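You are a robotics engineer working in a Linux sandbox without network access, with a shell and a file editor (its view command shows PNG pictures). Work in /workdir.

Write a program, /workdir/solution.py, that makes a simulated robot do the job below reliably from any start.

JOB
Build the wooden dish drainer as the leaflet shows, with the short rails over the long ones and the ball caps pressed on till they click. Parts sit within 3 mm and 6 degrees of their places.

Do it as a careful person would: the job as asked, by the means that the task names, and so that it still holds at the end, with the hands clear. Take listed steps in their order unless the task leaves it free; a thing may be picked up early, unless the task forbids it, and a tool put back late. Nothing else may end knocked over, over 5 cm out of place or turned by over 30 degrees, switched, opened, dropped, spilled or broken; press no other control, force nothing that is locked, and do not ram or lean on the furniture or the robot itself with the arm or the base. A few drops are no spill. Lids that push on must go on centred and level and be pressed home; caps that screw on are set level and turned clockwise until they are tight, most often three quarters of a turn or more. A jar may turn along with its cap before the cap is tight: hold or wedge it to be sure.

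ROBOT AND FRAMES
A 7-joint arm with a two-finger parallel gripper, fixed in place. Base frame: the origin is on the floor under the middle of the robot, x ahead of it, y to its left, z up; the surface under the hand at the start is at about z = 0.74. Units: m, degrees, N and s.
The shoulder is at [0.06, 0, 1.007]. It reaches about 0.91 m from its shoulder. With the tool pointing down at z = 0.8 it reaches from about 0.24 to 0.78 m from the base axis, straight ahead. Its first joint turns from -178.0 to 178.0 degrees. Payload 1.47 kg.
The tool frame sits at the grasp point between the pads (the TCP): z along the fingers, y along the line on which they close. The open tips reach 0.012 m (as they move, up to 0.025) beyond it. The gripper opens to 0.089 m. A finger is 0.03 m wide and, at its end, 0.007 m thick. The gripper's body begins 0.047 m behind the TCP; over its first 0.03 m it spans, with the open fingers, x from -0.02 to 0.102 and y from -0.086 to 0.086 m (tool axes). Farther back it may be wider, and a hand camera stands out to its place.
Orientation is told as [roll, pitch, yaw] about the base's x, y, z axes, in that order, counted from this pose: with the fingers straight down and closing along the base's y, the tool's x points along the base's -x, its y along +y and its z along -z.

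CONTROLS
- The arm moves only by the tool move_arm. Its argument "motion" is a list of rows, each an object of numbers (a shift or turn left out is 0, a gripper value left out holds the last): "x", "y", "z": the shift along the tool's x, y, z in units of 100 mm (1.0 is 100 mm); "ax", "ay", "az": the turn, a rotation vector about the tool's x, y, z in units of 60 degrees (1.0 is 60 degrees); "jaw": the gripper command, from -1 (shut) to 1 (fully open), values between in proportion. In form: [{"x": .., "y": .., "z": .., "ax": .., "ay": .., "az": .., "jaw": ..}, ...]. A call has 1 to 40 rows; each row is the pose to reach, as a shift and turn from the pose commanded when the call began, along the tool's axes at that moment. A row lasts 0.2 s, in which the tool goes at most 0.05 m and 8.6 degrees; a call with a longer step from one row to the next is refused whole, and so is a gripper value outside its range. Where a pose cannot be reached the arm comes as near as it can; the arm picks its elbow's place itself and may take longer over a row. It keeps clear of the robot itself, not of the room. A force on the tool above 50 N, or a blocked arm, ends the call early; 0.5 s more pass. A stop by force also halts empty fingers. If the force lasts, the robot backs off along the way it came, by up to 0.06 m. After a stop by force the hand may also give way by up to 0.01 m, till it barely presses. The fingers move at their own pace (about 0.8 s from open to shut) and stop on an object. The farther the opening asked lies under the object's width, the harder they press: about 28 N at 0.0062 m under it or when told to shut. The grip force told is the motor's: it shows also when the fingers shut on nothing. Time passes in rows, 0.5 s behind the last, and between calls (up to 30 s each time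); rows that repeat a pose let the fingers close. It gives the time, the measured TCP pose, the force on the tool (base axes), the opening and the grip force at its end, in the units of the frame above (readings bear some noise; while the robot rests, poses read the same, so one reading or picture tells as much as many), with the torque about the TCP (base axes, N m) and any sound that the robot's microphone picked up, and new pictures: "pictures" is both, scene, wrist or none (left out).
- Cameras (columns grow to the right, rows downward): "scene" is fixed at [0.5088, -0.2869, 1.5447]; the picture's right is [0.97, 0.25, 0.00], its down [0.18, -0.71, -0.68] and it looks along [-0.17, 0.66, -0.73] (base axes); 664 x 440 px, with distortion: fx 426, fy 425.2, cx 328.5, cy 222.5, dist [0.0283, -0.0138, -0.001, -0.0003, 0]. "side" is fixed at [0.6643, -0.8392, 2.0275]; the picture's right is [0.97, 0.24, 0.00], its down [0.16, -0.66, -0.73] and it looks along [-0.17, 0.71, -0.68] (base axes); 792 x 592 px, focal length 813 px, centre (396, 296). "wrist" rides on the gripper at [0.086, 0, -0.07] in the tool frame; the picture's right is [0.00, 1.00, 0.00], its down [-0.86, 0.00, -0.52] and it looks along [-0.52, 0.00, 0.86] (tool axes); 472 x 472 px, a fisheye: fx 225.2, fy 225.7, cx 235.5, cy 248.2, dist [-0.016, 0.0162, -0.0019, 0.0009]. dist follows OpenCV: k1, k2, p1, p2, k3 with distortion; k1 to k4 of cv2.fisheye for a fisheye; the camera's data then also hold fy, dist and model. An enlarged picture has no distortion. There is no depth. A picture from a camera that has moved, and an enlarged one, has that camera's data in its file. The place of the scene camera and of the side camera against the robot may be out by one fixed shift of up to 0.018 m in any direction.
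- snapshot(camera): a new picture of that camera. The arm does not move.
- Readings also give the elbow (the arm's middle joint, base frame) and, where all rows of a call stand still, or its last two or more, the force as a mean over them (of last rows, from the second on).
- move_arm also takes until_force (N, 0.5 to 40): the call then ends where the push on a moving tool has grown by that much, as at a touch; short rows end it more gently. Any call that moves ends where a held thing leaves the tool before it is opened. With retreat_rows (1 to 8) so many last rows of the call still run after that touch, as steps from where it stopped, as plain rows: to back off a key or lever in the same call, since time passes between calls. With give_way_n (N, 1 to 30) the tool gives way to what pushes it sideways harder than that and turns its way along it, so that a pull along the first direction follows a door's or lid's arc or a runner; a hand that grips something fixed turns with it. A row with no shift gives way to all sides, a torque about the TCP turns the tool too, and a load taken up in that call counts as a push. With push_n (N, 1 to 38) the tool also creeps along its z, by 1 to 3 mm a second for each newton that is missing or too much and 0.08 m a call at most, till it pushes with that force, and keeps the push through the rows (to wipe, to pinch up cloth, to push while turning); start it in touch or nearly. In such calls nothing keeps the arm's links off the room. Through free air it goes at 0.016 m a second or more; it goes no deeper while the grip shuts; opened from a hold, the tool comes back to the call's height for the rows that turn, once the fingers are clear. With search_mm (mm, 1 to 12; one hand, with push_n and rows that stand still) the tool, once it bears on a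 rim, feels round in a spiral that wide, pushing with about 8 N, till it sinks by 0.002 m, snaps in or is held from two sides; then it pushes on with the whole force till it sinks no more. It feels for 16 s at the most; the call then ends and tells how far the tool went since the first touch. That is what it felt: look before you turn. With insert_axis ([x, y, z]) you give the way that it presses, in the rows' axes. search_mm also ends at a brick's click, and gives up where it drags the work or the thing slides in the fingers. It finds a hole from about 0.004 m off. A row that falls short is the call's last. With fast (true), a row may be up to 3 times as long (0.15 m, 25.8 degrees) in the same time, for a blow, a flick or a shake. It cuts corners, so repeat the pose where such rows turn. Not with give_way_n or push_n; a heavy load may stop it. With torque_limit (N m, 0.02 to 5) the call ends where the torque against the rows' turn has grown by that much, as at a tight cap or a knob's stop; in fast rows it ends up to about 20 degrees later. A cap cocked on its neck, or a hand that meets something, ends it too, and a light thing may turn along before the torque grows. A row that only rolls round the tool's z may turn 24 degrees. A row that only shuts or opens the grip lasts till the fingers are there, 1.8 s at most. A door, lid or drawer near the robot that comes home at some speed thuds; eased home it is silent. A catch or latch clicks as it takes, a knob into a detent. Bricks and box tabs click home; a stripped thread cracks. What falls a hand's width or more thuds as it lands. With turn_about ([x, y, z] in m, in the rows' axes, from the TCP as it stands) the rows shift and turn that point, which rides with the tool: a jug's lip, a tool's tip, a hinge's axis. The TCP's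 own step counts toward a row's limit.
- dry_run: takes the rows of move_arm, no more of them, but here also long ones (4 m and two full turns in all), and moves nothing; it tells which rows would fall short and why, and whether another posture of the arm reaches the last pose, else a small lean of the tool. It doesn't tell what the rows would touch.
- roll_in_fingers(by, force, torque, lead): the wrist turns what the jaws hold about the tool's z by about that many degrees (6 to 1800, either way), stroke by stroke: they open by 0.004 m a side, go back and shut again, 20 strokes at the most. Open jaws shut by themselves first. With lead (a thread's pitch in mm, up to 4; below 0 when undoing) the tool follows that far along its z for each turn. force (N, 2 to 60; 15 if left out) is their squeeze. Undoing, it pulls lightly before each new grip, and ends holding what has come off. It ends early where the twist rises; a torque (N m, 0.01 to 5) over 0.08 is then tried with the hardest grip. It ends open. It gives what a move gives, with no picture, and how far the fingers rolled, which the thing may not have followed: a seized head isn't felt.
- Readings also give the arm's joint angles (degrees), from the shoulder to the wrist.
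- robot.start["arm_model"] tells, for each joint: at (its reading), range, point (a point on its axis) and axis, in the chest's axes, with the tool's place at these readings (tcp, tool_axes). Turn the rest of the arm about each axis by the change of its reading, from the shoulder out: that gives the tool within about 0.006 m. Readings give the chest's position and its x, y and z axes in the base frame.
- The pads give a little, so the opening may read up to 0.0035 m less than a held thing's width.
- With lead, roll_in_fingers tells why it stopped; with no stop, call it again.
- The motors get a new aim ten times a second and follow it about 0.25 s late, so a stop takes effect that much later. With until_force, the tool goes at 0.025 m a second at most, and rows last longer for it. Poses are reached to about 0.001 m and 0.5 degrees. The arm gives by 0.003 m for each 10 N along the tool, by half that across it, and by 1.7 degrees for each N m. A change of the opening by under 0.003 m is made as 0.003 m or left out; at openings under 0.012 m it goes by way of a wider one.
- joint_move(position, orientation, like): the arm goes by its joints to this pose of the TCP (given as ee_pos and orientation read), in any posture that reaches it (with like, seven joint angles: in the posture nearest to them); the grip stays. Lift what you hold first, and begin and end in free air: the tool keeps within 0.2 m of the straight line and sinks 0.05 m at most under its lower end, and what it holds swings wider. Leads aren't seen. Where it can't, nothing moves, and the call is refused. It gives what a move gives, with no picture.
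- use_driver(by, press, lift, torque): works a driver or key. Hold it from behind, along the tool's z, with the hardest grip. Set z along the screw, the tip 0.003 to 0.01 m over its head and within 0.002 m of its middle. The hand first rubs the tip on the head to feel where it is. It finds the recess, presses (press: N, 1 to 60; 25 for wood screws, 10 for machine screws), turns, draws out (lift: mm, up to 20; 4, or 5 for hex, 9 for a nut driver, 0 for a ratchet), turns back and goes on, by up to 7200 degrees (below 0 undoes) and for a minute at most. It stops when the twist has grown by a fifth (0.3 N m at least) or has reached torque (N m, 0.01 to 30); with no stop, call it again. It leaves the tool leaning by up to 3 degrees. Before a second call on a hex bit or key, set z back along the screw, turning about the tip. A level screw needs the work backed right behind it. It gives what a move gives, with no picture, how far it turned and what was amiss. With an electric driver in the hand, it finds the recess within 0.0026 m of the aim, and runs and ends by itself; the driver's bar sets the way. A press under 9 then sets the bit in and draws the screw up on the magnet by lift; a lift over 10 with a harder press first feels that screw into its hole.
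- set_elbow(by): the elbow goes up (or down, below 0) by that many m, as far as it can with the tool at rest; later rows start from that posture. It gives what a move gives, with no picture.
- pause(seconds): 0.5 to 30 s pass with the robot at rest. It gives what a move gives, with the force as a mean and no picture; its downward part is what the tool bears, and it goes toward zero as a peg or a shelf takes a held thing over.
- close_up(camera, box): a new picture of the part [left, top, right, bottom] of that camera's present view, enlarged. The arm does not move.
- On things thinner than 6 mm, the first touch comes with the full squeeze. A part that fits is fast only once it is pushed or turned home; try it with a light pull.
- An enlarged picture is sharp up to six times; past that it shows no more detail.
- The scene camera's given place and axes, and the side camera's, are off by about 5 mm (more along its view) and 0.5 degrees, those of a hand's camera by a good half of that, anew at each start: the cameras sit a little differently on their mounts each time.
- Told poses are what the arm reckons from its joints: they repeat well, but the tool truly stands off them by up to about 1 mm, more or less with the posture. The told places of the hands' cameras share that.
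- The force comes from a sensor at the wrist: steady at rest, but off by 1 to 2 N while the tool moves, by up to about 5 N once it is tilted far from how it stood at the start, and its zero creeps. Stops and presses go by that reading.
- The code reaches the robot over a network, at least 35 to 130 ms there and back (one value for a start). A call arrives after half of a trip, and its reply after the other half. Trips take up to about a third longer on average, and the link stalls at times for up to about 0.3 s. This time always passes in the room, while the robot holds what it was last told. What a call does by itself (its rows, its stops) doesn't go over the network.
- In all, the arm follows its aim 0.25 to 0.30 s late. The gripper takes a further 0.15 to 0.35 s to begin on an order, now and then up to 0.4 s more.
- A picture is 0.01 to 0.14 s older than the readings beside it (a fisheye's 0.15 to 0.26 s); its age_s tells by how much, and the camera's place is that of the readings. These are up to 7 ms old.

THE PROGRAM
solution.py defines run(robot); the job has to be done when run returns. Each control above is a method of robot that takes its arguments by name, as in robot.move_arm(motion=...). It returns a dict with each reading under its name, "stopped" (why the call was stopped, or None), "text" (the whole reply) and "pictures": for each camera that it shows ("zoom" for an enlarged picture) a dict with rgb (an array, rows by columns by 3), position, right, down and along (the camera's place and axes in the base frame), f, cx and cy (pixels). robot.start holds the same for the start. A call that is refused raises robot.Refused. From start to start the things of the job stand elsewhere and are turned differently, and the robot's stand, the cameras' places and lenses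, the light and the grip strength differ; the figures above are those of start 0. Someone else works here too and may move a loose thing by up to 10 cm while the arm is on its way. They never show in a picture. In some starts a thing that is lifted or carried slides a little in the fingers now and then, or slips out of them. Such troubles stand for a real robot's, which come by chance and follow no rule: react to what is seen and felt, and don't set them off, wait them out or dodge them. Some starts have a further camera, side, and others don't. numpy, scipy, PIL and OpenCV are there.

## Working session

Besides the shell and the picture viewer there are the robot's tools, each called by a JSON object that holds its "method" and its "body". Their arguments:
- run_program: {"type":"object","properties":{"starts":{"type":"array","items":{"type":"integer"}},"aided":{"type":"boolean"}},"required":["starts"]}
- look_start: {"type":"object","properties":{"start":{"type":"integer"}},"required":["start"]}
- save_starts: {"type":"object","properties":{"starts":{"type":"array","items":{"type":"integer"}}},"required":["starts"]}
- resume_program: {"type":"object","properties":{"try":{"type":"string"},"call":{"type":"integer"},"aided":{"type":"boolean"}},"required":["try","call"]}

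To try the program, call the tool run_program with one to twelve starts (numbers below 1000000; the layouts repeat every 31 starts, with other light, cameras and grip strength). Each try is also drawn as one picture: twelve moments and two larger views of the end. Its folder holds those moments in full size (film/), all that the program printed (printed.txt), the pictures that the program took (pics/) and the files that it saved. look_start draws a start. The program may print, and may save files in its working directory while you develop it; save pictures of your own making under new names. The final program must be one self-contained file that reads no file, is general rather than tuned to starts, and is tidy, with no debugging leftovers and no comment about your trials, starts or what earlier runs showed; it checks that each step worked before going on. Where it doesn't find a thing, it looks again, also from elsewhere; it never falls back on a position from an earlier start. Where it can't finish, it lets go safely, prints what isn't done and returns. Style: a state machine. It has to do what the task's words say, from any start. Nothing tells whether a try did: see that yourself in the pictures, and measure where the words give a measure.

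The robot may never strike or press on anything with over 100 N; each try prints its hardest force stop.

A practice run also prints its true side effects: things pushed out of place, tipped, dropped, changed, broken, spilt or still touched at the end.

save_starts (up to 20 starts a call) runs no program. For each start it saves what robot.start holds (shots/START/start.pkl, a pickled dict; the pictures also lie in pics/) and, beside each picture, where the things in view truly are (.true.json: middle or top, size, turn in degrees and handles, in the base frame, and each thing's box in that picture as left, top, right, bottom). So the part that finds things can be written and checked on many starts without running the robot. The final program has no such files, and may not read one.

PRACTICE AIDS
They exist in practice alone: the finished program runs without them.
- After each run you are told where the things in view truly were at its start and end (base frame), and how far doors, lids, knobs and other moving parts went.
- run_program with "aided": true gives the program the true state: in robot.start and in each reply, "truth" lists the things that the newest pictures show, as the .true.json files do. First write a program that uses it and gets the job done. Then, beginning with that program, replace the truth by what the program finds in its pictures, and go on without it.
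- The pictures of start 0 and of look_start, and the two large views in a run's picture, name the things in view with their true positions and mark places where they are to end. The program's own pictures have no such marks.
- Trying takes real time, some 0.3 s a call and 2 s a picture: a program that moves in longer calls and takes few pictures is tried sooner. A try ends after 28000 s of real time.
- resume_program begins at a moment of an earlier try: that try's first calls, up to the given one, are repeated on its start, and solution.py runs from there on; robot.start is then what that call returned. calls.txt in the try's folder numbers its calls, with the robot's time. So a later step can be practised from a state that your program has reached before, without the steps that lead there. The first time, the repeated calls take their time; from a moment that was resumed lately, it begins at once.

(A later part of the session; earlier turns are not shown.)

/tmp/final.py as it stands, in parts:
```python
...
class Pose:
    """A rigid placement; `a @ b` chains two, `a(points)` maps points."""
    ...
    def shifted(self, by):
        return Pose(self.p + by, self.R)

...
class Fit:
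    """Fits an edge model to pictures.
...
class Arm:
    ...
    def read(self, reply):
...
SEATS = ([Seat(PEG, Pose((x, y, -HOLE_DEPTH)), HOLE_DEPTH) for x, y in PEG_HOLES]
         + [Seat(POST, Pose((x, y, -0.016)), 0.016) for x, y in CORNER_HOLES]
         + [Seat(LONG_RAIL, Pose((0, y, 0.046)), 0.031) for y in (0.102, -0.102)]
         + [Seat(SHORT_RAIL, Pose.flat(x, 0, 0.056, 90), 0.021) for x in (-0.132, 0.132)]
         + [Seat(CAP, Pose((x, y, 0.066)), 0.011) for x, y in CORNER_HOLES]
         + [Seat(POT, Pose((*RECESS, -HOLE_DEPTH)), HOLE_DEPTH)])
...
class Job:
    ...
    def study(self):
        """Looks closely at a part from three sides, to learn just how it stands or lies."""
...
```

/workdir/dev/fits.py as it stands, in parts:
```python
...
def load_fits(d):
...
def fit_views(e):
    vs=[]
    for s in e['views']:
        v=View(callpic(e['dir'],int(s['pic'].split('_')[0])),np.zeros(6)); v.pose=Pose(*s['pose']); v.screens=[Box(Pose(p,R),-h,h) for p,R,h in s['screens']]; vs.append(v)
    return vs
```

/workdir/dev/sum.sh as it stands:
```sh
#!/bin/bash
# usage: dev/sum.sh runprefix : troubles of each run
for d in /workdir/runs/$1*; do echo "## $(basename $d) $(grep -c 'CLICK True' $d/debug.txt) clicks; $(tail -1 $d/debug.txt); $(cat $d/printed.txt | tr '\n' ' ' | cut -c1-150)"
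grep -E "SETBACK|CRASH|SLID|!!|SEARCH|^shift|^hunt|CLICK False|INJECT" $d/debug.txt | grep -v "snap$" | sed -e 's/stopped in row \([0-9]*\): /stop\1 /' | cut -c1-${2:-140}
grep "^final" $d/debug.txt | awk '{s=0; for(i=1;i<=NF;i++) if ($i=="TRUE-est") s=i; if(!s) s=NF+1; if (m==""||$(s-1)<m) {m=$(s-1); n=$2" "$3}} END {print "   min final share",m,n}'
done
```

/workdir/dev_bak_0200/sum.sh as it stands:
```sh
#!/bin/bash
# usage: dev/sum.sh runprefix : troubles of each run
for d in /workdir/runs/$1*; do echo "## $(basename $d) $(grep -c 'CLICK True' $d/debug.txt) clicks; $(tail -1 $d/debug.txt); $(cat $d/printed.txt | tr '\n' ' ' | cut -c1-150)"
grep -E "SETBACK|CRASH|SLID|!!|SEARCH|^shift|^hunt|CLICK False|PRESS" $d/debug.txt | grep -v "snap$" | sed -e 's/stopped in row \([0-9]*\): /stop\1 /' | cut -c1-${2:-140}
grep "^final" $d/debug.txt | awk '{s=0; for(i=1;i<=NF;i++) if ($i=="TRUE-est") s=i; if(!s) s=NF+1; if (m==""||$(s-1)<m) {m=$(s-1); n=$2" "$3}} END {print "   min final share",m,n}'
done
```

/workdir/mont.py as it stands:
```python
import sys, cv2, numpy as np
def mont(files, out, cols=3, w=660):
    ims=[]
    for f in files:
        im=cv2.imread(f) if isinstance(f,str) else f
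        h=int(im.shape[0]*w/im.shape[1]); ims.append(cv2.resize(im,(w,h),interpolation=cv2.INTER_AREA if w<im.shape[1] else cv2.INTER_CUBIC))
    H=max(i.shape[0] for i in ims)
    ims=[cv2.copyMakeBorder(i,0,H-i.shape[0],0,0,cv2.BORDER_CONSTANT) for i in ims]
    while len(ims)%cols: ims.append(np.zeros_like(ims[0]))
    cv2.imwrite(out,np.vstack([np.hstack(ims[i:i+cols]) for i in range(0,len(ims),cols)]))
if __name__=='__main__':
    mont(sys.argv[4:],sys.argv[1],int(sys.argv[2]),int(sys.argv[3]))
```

```bash
cd /workdir
sed -i 's/|^hunt|/|/; s/|!!|/|!!.*(tool|force|block)|/' dev/sum.sh; dev/sum.sh 018 100 | grep -v "injected drop" | cut -c1-130
```

```text
## 018_start62 0 clicks; cpu 396.3805 calls 675; Not done: 1 x long rail, 2 x short rail, 4 x ball cap, 1 x cutlery pot still to b
INJECT peg 0 2 16 call 28
shift inf 9.9724
INJECT peg 2 12 17 call 113
shift inf 11.0727
INJECT long rail 11 19 48 call 340
SETBACK Setback('a long rail is not where it was') 
SETBACK Setback('a long rail is not where it was') 
SETBACK Setback('a long rail is not where it was') 
SETBACK Setback('a long rail is not where it was') 
SETBACK Setback('a long rail is not where it was') 
SETBACK Setback('a long rail is not where it was') 
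SETBACK Setback('a long rail is not where it was') 
SETBACK Setback('a long rail is not where it was') 
SETBACK Setback('a long rail is not where it was') 
SETBACK Setback('a long rail is not where it was') 
SETBACK Setback('a long rail is not where it was') 
SETBACK Setback('a long rail is not where it was') 
SETBACK Setback('a long rail does not go in') 
SEARCH None [ 1.27 -0.16 31.17] [-0.29 -0.29  8.03]
SETBACK Setback('a long rail does not go in') 
   min final share  
## 018_start63 4 clicks; cpu 346.6354 calls 800; The dish drainer is built. 
INJECT peg 3 20 24 call 85
shift inf 11.7853
INJECT peg 4 18 25 call 152
   !! call 197 move_arm stop21 the held thing left the tool; the commanded pose is now the measured 
SETBACK Setback('stop21 the held thing left the tool; the commanded pose is now the measured one') 
shift inf 102.9654
shift inf 10.4691
   !! call 263 move_arm stop15 the held thing left the tool; the commanded pose is now the measured 
SETBACK Setback('stop15 the held thing left the tool; the commanded pose is now the measured one') 
INJECT post 7 2 14 call 328
shift inf 76.8479
shift inf 13.075
INJECT post 9 5 17 call 441
SLID post [ 0.3117 -0.1178  0.782 ] [-3.67 -0.61  2.56 -0.46 -0.35 -0.01] 152 0.7876
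SLID short rail [ 0.415  -0.1158  0.8598] [-1.43 -0.38 -7.89  0.03  4.77 -0.18] 168 0.6512
shift 82.2575 30.2168
INJECT ball cap 17 11 17 call 718
SLID cutlery pot [ 0.413  -0.0571  0.8483] [ 0.1  -0.5  -2.63 -0.13  0.03 -0.  ] 296 0.6066
   min final share 0.4317 cutlery pot
## 018_start65 0 clicks; cpu 94.9656 calls 221; Not done: 3 x post, 2 x long rail, 2 x short rail, 4 x ball cap, 1 x cutlery pot s
INJECT post 7 3 11 call 165
SETBACK Setback('a post cannot be found') 
SETBACK Setback('a post cannot be found') 
shift inf inf
SETBACK Setback('a post lies where the hand cannot take it') 
shift inf inf
SETBACK Setback('a post lies where the hand cannot take it') 
shift inf inf
SETBACK Setback('a post lies where the hand cannot take it') 
   min final share  
## 018_start71 2 clicks; cpu 414.0519 calls 762; Not done: 2 x ball cap, 1 x cutlery pot still to be fitted (a ball cap lies where
INJECT peg 3 7 24 call 84
shift inf 10.2928
INJECT peg 5 2 19 call 168
SLID peg [0.2928 0.4548 0.783 ] [-2.03  0.78  4.91 -0.13 -0.93  0.02] 111 0.5842
SLID post [0.3168 0.6467 0.7814] [-0.26  0.67  1.92 -0.15  4.65 -0.02] 142 0.686
   !! call 287 move_arm stop8 the held thing left the tool; the commanded pose is now the measured o
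SETBACK Refused('row 1 steps farther than a row can; nothing moved') Traceback (most recent call las
INJECT long rail 11 8 21 call 340
   !! call 410 move_arm stop5 the held thing left the tool; the commanded pose is now the measured o
SETBACK Setback('stop5 the held thing left the tool; the commanded pose is now the measured one') 
INJECT short rail 13 14 22 call 442
SETBACK Setback('a short rail is not where it was') 
SETBACK Setback('a short rail cannot be found') 
SETBACK Setback('a short rail cannot be found') 
SETBACK Setback('a short rail cannot be found') 
SETBACK Setback('a short rail is not where it was') 
SETBACK Setback('a short rail cannot be found') 
SETBACK Setback('a short rail cannot be found') 
SETBACK Setback('a short rail is not where it was') 
SETBACK Setback('a short rail cannot be found') 
INJECT ball cap 15 26 33 call 653
INJECT ball cap 16 20 30 call 719
shift inf inf
SETBACK Setback('a ball cap lies where the hand cannot take it') 
shift inf inf
SETBACK Setback('a ball cap lies where the hand cannot take it') 
shift inf inf
SETBACK Setback('a ball cap lies where the hand cannot take it') 
   min final share  
## 018_start72 0 clicks; cpu 105.5542 calls 233; Not done: 4 x post, 2 x long rail, 2 x short rail, 4 x ball cap, 1 x cutlery pot 
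INJECT peg 1 9 15 call 46
shift inf 10.7077
INJECT post 6 8 20 call 189
shift inf inf
SETBACK Setback('a post lies where the hand cannot take it') 
shift inf inf
SETBACK Setback('a post lies where the hand cannot take it') 
shift inf inf
SETBACK Setback('a post lies where the hand cannot take it') 
   min final share  
## 018_start73 0 clicks; cpu 377.3775 calls 606; Not done: 1 x long rail, 2 x short rail, 4 x ball cap, 1 x cutlery pot still to b
SLID peg [0.469  0.0382 0.7704] [-2.46 -0.61  5.35 -0.35 -0.72 -0.02] 148 0.7708
INJECT long rail 10 5 20 call 248
SETBACK Setback('a long rail is not where it was') 
SETBACK Setback('a long rail is not where it was') 
SETBACK Setback('a long rail is not where it was') 
SETBACK Setback('a long rail is not where it was') 
SETBACK Setback('a long rail is not where it was') 
SETBACK Setback('a long rail is not where it was') 
SETBACK Setback('a long rail is not where it was') 
SETBACK Setback('a long rail is not where it was') 
SETBACK Setback('a long rail is not where it was') 
SETBACK Setback('a long rail is not where it was') 
SETBACK Setback('a long rail is not where it was') 
SETBACK Setback('a long rail is not where it was') 
SETBACK Setback('a long rail is not where it was') 
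SETBACK Setback('a long rail is not where it was') 
SETBACK Setback('a long rail is not where it was') 
   min final share  
```

```bash
cd /workdir && grep -A42 -m1 "INJECT long" runs/018_start73/debug.txt | grep -v -E "^(==|   state|board)" | cut -c1-175; echo; grep -A60 -m1 "INJECT long" runs/018_start62/debug.txt | grep -v -E "^(==|   state|board)" | cut -c1-175 | head -24; grep -B8 -A14 "Refused" runs/018_start71/debug.txt | grep -v -E "^(   state|board)" | cut -c1-150
```

```text
INJECT long rail 10 5 20 call 248
SETBACK Setback('injected drop') 
hunt [0.5393 0.1589 0.772 ] [(np.float64(0.42), array([0.53 , 0.188, 0.775])), (np.float64(0.42), array([0.532, 0.187, 0.775])), (np.float64(0.43), array([0.437, 0.199, 0.814]
measure 0.5063 [(0.51, 0), (0.5, 0), (0.43, 0), (0.43, 0), (0.43, 1), (0.43, 0), (0.43, 1)] [0.11 0.04 0.08 0.4  0.06 0.02]
study long rail [0.5304 0.1887 0.7708] [-1.78 -0.25  0.88  0.76 -0.06  0.07] 491 0.8238
   pic 37 tilt 0.8 TRUE-est [0.6 0.3 1.2] tilt 0 yaw -42.0
hold 5.5001 [ 26.61   0.49   0.8    0.19   0.07 110.99]
approach long rail [0.5297 0.1886 0.7708] [-0.66 -0.07  0.    0.    0.   -0.04] 168 0.549
   pic 38 tilt 0.2 TRUE-est [1.3 0.4 1.2] tilt 0 yaw -42.0
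down None [0.4087 0.3764 0.0055] [ 0.1  0.1 -0.3]
shut 0.0241 [ 0.05 -0.06 -0.31] [0.02 0.02 0.02]
goal [ -9.7    0.56   0.84  -0.1   -0.02 -80.38]
stayed long rail [ 0.6123 -0.0492  0.8609] [-0.12  0.32 -0.26 -0.07 -0.42  0.1 ] 140 0.6195
   pic 39 tilt 0.3 TRUE-est [0.7 0.2 1.1] tilt 0 yaw 90.0
in stopped in row 15: the force o [ 0.3019  0.2406 -0.7681] [-0.15 -0.07  0.93]
seated long rail [ 0.6117 -0.0494  0.8093] [-0.24  0.79 -0.69 -1.01  0.32  0.  ] 136 0.562
   pic 40 tilt 1.1 TRUE-est [ 0.2 -0.6  0.7] tilt 0 yaw 90.0
hold 5.432 [ 36.11   0.59   0.79   0.    -0.   -37.52]
approach long rail [0.4881 0.3456 0.762 ] [ 0.33 -0.32  0.    0.    0.    0.18] 255 0.8333
   pic 41 tilt 0.0 TRUE-est [-0.1  0.4  0. ] tilt 0 yaw -1.0
down None [-0.3372  0.247  -0.4181] [ 0.1 -0.1 -0.3]
shut 0.0241 [ 0.06 -0.22 -0.23] [0.03 0.01 0.03]

INJECT long rail 11 19 48 call 340
SETBACK Setback('injected drop') 
hunt [0.1878 0.5472 0.772 ] [(np.float64(0.67), array([0.167, 0.556, 0.774])), (np.float64(0.67), array([0.167, 0.556, 0.774])), (np.float64(0.59), array([0.166, 0.558, 0.774]
measure 0.6216 [(0.62, 2), (0.62, 2), (0.58, 2), (0.58, 2), (0.42, 0), (0.42, 0), (0.4, 0)] [0.04 0.03 0.04 0.23 0.02 0.01]
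study long rail [0.1671 0.5563 0.7692] [-0.22 -0.37  0.39 -1.41  0.04 -0.12] 538 0.6307
   pic 43 tilt 2.5 TRUE-est [ 0.7 -0.2 -0.2] tilt 178 yaw -54.0
hold 2.9234 [81.24  0.59  0.79 -5.62  5.61 45.04]
approach long rail [0.1672 0.5562 0.7692] [-0.06 -0.17  0.    0.    0.    0.01] 180 0.5882
   pic 44 tilt 2.1 TRUE-est [ 0.7 -0.1 -0.2] tilt 178 yaw -54.0
down None [ 0.1652 -0.4165 -0.5364] [0.3 0.  0.1]
shut 0.0241 [ 0.38 -0.3   0.23] [0.04 0.08 0.02]
goal [ 58.63   0.46   0.83   9.84  -1.49 -98.55]
stayed long rail [0.2749 0.4117 0.8614] [-0.58 -0.25 -0.71 -0.03 -0.02 -0.36] 268 0.6291
   pic 45 tilt 0.1 TRUE-est [ 0.   0.3 -0.4] tilt 179 yaw 140.0
in stopped in row 14: the force o [ 0.1254 -0.059   1.011 ] [ 0.1  -0.32  0.88]
seated long rail [0.2742 0.4106 0.8126] [-0.51 -0.4   2.61  0.34 -0.96  0.  ] 120 0.4959
   pic 46 tilt 1.0 TRUE-est [ 0.9  0.3 -2.6] tilt 180 yaw 140.0
measure 0.2551 [(0.26, 10), (0.26, 10), (0.26, 0), (0.26, 10), (0.26, 8), (0.26, 0), (0.25, 10)] [0.08 0.06 0.14 0.66 0.07 0.02]
study long rail [0.2779 0.4096 0.7882] [-0.94  0.59  1.63 -0.23 -0.14 -0.56] 155 0.2476
   pic 47 tilt 9.9 TRUE-est [-2.2  0.9 21.9] tilt 180 yaw 140.0
SETBACK Setback('a long rail is not where it was') 
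hunt [0.2747 0.4108 0.772 ] [(np.float64(0.34), array([0.265, 0.427, 0.767])), (np.float64(0.34), array([0.292, 0.404, 0.767])), (np.float64(0.34), array([0.292, 0.404, 0.767]
measure 0.3328 [(0.34, 8), (0.33, 9), (0.33, 9), (0.32, 0), (0.32, 0), (0.32, 0), (0.33, 8)] [0.14 0.06 0.09 0.4  0.05 0.02]
study long rail [0.2571 0.4189 0.792 ] [ 0.49 -0.26  1.65 -7.38 -0.34 -0.47] 160 0.2125
approach long rail [0.1256 0.6785 0.762 ] [-0.81  0.2   0.    0.    0.    0.05] 239 0.771
   pic 39 tilt 0.0 TRUE-est [-0.6  0.5  0. ] tilt 0 yaw 42.0
== pick long rail 528.5 [  71.1   42.    23.7   87.2  -30.7   50.3 -113.9]
down None [-0.0746 -0.1169 -0.4084] [-0.3 -0.5  1.2]
shut 0.0241 [-0.37 -0.29  1.17] [ 0.02 -0.02  0.  ]
== carry long rail 535.5 [  70.7   41.9   24.2   87.3  -30.9   50.5 -113.9]
goal [  54.15    0.63    0.83    9.71   -2.8  -104.97]
   !! call 287 move_arm stopped in row 8: the held thing left the tool; the commanded pose is now the measured one None
SETBACK Refused('row 1 steps farther than a row can; nothing moved') Traceback (most recent call last):
  File "solution.py", line 1564, in run
    state = state()
  File "solution.py", line 2015, in _drop_carry
    try: return _carry(self)
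                ~~~~~~^^^^^^
  File "solution.py", line 1772, in carry
    self.pilot.travel(goal.shifted((self.seat.entry + (0.025 if self.part.kind is CAP else 0.012)) * Z))
    ~~~~~~~~~~~~~~~~~^^^^^^^^^^^^^^^^^^^^^^^^^^^^^^^^^^^^^^^^^^^^^^^^^^^^^^^^^^^^^^^^^^^^^^^^^^^^^^^^^^^
  File "solution.py", line 1207, in travel
    stopped = self.arm.run(rows + [goal] * 2)
  File "solution.py", line 2010, in bad
    arm.read(self.robot.move_arm(motion=rows)); arm.aim=arm.pose if arm.reply['stopped'] else poses[len(rows)-1]
             ~~~~~~~~~~~~~~~~~~~^^^^^^^^^^^^^
  File "solution.py", line 1957, in g
    r=f(**k); _CALL[0]+=1
    return self._answer()
           ~~~~~~~~~~~~^^
Refused: row 1 steps farther than a row can; nothing moved

== recover long rail 537.8 [ 68.   33.8  20.6  82.4 -18.6  60.7 -83.7]
== choose long rail 543.4 [ 68.   33.8  20.6  82.4 -18.6  60.7 -83.7]
== hunt long rail 543.4 [ 68.   33.8  20.6  82.4 -18.6  60.7 -83.7]
hunt [0.196  0.6388 0.772 ] [(np.float64(0.46), array([0.146, 0.592, 0.773])), (np.float64(0.45), array([0.146, 0.591, 0.773])), (np.float64(0.36), ar
== study long rail 556.4 [74.4 41.1 -7.  64.9 14.6 75.7 80.9]
measure 0.6503 [(0.65, 2), (0.65, 2), (0.51, 3), (0.51, 3), (0.49, 3), (0.49, 3), (0.47, 3)] [0.04 0.02 0.03 0.16 0.02 0.01]
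study long rail [0.1458 0.5922 0.771 ] [ 0.07 -0.16  0.6  -4.41 -0.   -0.12] 644 0.7171
   pic 40 tilt 5.0 TRUE-est [-1.1  0.1 -0. ] tilt 175 yaw 14.0
== choose long rail 574.8 [114.6  21.7 -15.1 114.6 -43.9  34.1  94. ]
```

```bash
cd /workdir && grep -B12 -A9 -m1 "not where it was" runs/018_start73/debug.txt | grep -v -E "^(==|   state)" | cut -c1-175; echo; grep -A75 -m1 "INJECT short" runs/018_start71/debug.txt | grep -v -E "^(==|   state|board)" | cut -c1-175 | head -22; grep -A30 "INJECT ball cap 16" runs/018_start71/debug.txt | grep -E "^(study|hunt|   pic)"|head -3; grep -A30 "INJECT post" runs/018_start72/debug.txt | grep -E "^(study|hunt|   pic)"|head -3|cut -c1-120;  grep -A40 "INJECT post" runs/018_start65/debug.txt | grep -E "^(study|hunt|   pic)"|head -5|cut -c1-120
```

```text
   pic 42 tilt 0.4 TRUE-est [0.2 0.2 0. ] tilt 0 yaw -89.0
in stopped in row 15: the force o [ 1.1434 -0.0825  0.0466] [-0.35  0.36  1.43]
board [0.2065 0.0291 0.    ] -0.0459 104 0.5683
seated long rail [ 0.4074 -0.0503  0.8058] [ 0.33  0.42 -4.24  0.65  2.22  0.  ] 130 0.5372
   pic 43 tilt 2.3 TRUE-est [0.7 1.5 4.2] tilt 0 yaw -90.0
board [-0.3946  0.2588  0.    ] 0.0158 515 0.7295
measure 0.3714 [(0.37, 38), (0.37, 38), (0.35, 38), (0.35, 38), (0.35, 38), (0.35, 38), (0.34, 38)] [0.5  0.18 0.07 0.29 0.03 0.1 ]
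study long rail [ 0.4003 -0.0578  0.8279] [-1.84 -0.49 -0.57  2.21  0.27  0.36] 127 0.2471
   pic 44 tilt 38.0 TRUE-est [ 10.8   8.7 -16.8] tilt 0 yaw -90.0
SETBACK Setback('a long rail is not where it was') 
board [-0.2173 -0.1347  0.    ] 0.1772 453 0.7824
board [ 0.01   -0.0001  0.    ] 0.003 454 0.7841
hunt [ 0.4072 -0.0496  0.772 ] [(np.float64(0.42), array([ 0.29 , -0.047,  0.746])), (np.float64(0.42), array([ 0.289, -0.041,  0.744])), (np.float64(0.42), array([ 0.289, -0.
board [0.4241 0.2745 0.    ] -0.0482 132 0.6055

INJECT short rail 13 14 22 call 442
SETBACK Setback('injected drop') 
hunt [0.3711 0.4562 0.772 ] [(np.float64(0.42), array([0.18 , 0.376, 0.748])), (np.float64(0.42), array([0.18 , 0.376, 0.748])), (np.float64(0.39), array([0.178, 0.378, 0.747]
measure 0.2455 [(0.25, 0), (0.24, 0), (0.24, 0), (0.23, 0), (0.23, 0), (0.23, 0), (0.23, 14)] [0.25 0.07 0.09 0.38 0.06 0.05]
study short rail [0.1753 0.3745 0.7357] [-2.28  0.22 -2.44 -3.59 -0.41 -0.  ] 143 0.1803
   pic 55 tilt 3.6 TRUE-est [65.9 41.8 74.3] tilt 0 yaw -50.0
SETBACK Setback('a short rail is not where it was') 
hunt [0.3711 0.4562 0.772 ] []
SETBACK Setback('a short rail cannot be found') 
hunt [0.5411 0.4562 0.772 ] []
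SETBACK Setback('a short rail cannot be found') 
hunt [0.2861 0.6034 0.772 ] []
SETBACK Setback('a short rail cannot be found') 
hunt [0.2861 0.309  0.772 ] [(np.float64(0.31), array([0.36 , 0.418, 0.826])), (np.float64(0.3), array([0.361, 0.418, 0.826]))]
measure 0.2582 [(0.26, 0), (0.26, 0), (0.26, 0), (0.26, 0), (0.26, 0), (0.26, 0), (0.26, 0)] [0.25 0.19 0.33 1.73 0.17 0.09]
study short rail [0.3695 0.385  0.7673] [-1.73  0.52  0.74  5.87  1.6   0.61] 110 0.2461
   pic 56 tilt 6.1 TRUE-est [-39.1 124.4  31.8] tilt 162 yaw 38.0
SETBACK Setback('a short rail is not where it was') 
hunt [0.4561 0.6034 0.772 ] []
SETBACK Setback('a short rail cannot be found') 
hunt [0.2011 0.4562 0.772 ] []
SETBACK Setback('a short rail cannot be found') 
hunt [0.296  0.4765 0.772 ] [(np.float64(-0.09), array([0.373, 0.431, 0.759]))]
study ball cap [0.3705 0.4393 0.7662] [ 0.08  0.07  0.25 -0.36 -0.62  0.  ] 257 0.6763
   pic 76 tilt 130.5 
hunt [0.6522 0.1016 0.772 ] [(np.float64(0.35), array([0.672, 0.079, 0.751])), (np.float64(0.32), array([0.671, 0.077, 0
study post [0.6449 0.0395 0.7499] [-0.09 -0.73  0.13  0.73 -1.29  0.  ] 342 0.5662
   pic 24 tilt 90.1 TRUE-est [-0.1 -0.6  0.2] tilt 90 yaw 147.0
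hunt [0.6833 0.3506 0.772 ] []
hunt [0.6833 0.3506 0.772 ] []
hunt [0.8533 0.3506 0.772 ] [(np.float64(0.32), array([0.743, 0.421, 0.752])), (np.float64(0.3), array([0.743, 0.421, 0.
study post [0.7852 0.441  0.7493] [ 0.81  0.56 -0.27 -0.02  2.76  0.  ] 232 0.4496
   pic 23 tilt 90.0 TRUE-est [-0.4 -0.6  0.7] tilt 90 yaw -64.0
```

```bash
cd /workdir && python3 - <<'EOF'
import cv2,numpy as np
def half(p,sl=None):
    im=cv2.imread(p); return im
a=cv2.imread('runs/018_start72/film.png')[600:1000]; b=cv2.imread('runs/018_start65/film.png')[600:1000]; c=cv2.imread('runs/018_start71/film.png')[600:1000]
cv2.imwrite('v/a.png',np.vstack([a,b,c]))
EOF
ls runs/018_start72/film
```

```text
00_0s.png
01_18s.png
02_62s.png
03_82s.png
04_99s.png
05_127s.png
06_171s.png
07_215s.png
08_256s.png
09_303s.png
10_388s.png
11_445s.png
```

View /workdir/v/a.png

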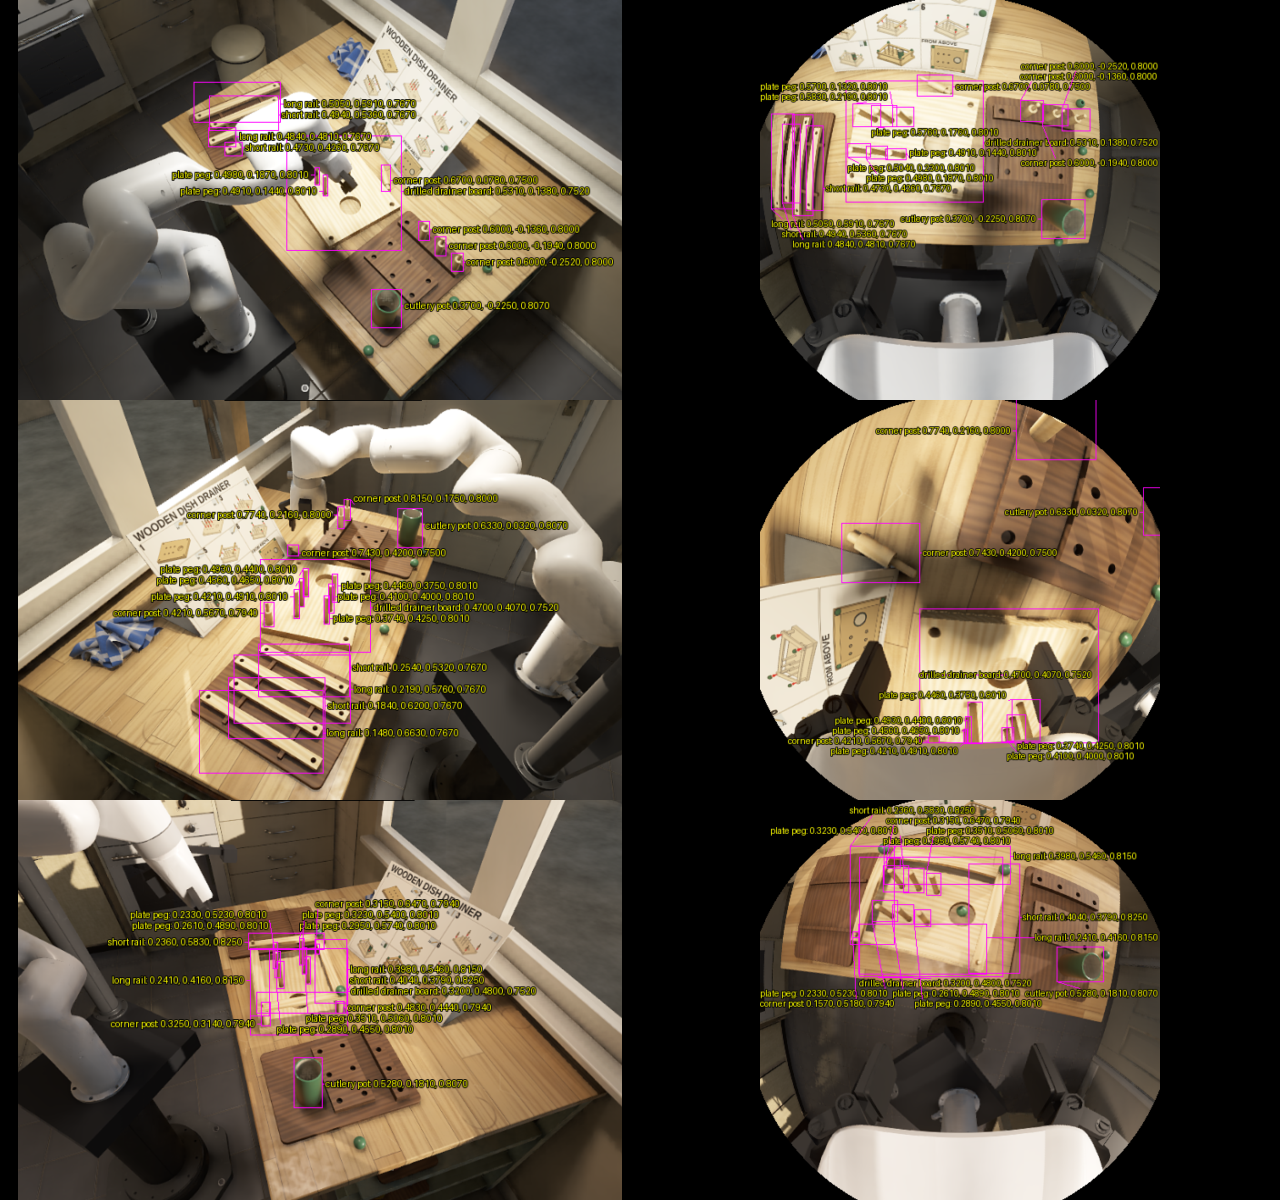

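```bash
cd /workdir
cat dev/fits.py; cat dev/off.py | head -30
```

```text
exec(open('/workdir/dev/off.py').read())
def load_fits(d):
    out=[]; f=open(d+'/fits.pkl','rb'); tags={}
    lines=open(d+'/debug.txt').read().split('\n')
    for a,b in zip(lines,lines[1:]):
        if b.startswith('   pic'): tags[int(b.split()[1])]=a.split()[0]
    while True:
        try: e=pickle.load(f)
        except EOFError: break
        e['tag']=tags.get(e['n']); e['dir']=d; out.append(e)
    return out
def fit_views(e):
    vs=[]
    for s in e['views']:
        v=View(callpic(e['dir'],int(s['pic'].split('_')[0])),np.zeros(6)); v.pose=Pose(*s['pose']); v.screens=[Box(Pose(p,R),-h,h) for p,R,h in s['screens']]; vs.append(v)
    return vs
import pickle,sys,glob
sys.path.insert(0,'/workdir')
from mont import mont
for f in sorted(glob.glob('/workdir/dev/s[0-9]*.py')): exec(compile(open(f).read(),f,'exec'))
dbg=lambda *a:None
dbg_fit=dbg
def rect(v,pose,xr,yr,res,grid=0.02):
    u,w=np.meshgrid(np.arange(*xr,res),np.arange(yr[1],yr[0],-res))
    im=np.nan_to_num(v.sample(pose(np.stack([u,w,0*u],-1))))[...,::-1].astype(np.uint8).copy()
    if grid:
        ov=im.copy()
        for g in np.arange(np.ceil(xr[0]/grid)*grid,xr[1],grid):
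            k=int(round((g-xr[0])/res)); cv2.line(ov,(k,0),(k,9999),(255,128,0),1); cv2.putText(im,f'{g*1000:.0f}',(k,10),0,.33,(0,255,255)); cv2.putText(ov,f'{g*1000:.0f}',(k,10),0,.33,(0,255,255))
        for g in np.arange(np.ceil(yr[0]/grid)*grid,yr[1],grid):
            k=int(round((yr[1]-g)/res)); cv2.line(ov,(0,k),(9999,k),(255,128,0),1); cv2.putText(im,f'{g*1000:.0f}',(0,k),0,.33,(0,255,255)); cv2.putText(ov,f'{g*1000:.0f}',(0,k),0,.33,(0,255,255))
        im=cv2.addWeighted(im,.65,ov,.35,0)
    return im
def truth(r,name): return [t for t in r['truth'] if name in t['name']]
def draw(v,edges,pose=None,scale=2,col=(0,0,255),im=None):
    if im is None: im=cv2.resize(v.rgb[...,::-1].astype(np.uint8),None,fx=scale,fy=scale,interpolation=cv2.INTER_CUBIC)
    P=edges[:,:3] if pose is None else pose(edges[:,:3])
    for u in (v.project(P)+.5)*scale-.5:
        if np.all(np.abs(u)<5000): cv2.circle(im,(int(u[0]*16),int(u[1]*16)),16,col,-1,cv2.LINE_AA,4)
    return im
import json
def loadpic(path):
    j=json.load(open(path+'.json')); j['rgb']=cv2.imread(path+'.png')[...,::-1]; return j
import os,functools
@functools.lru_cache(None)
def picmap(d):
```

```bash
cd /workdir && cat > dev/t12.py <<'EOF'
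exec(open('/workdir/dev/fits.py').read())
K={s.kind.name:s.kind for s in SEATS}
import collections
R=collections.defaultdict(list)
for d in sorted(glob.glob('runs/01[78]_*')):
    for e in load_fits(d):
        if e['tag']!='seated': continue
        k=K[e['kind']]; vs=fit_views(e); p=Pose(*e['prior'])
        def f(dz,dx=0): return Fit(k.edges,p.shifted(dz*Z+dx*Y+dx*X),vs,[.5,.5,.3,.5,.5 if k.is_round else .1,0],(.002,.001))
        a=f(0); up=[f(z) for z in (-.004,.004,.008,.014)]; away=f(0,.02)
        R[k.name].append((a.share,a.in_sight,*[u.support/max(a.support,1) for u in up],away.share))
for n,r in R.items():
    r=np.array(r); print(n,len(r)); print('  min',r.min(0).round(2)); print('  med',np.median(r,0).round(2)); print('  max',r.max(0).round(2))
EOF
python3 dev/t12.py
```

```text
peg 74
  min [6.10e-01 1.92e+02 7.20e-01 7.10e-01 7.20e-01 7.30e-01 5.00e-02]
  med [7.30e-01 1.92e+02 8.20e-01 8.20e-01 8.10e-01 8.20e-01 1.90e-01]
  max [  0.84 192.     0.92   1.01   0.94   1.01   0.34]
post 41
  min [6.00e-01 2.48e+02 5.00e-01 5.90e-01 4.50e-01 3.60e-01 8.00e-02]
  med [7.2e-01 2.5e+02 5.9e-01 8.9e-01 5.6e-01 4.9e-01 1.5e-01]
  max [  0.83 252.     0.88   1.04   0.78   0.67   0.38]
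long rail 20
  min [3.60e-01 1.46e+02 5.30e-01 4.70e-01 2.70e-01 9.00e-02 2.00e-02]
  med [5.00e-01 2.42e+02 7.40e-01 7.00e-01 5.60e-01 5.10e-01 1.00e-01]
  max [6.90e-01 2.95e+02 1.27e+00 1.07e+00 9.60e-01 7.90e-01 1.90e-01]
short rail 16
  min [4.40e-01 2.02e+02 5.60e-01 5.60e-01 2.60e-01 2.70e-01 1.00e-02]
  med [4.90e-01 2.06e+02 7.10e-01 6.90e-01 4.50e-01 4.20e-01 1.20e-01]
  max [  0.66 214.     1.06   0.78   0.69   0.73   0.27]
ball cap 30
  min [ 0.38 84.    0.41  0.27  0.26  0.17  0.11]
  med [  0.57 132.     0.67   0.72   0.52   0.38   0.22]
  max [  0.8  140.     1.19   1.28   1.06   0.8    0.35]
cutlery pot 7
  min [4.90e-01 3.64e+02 6.90e-01 6.30e-01 6.40e-01 5.60e-01 1.10e-01]
  med [5.40e-01 3.64e+02 7.70e-01 7.70e-01 7.00e-01 6.90e-01 1.70e-01]
  max [5.70e-01 3.64e+02 9.70e-01 8.10e-01 8.00e-01 7.50e-01 2.10e-01]
```

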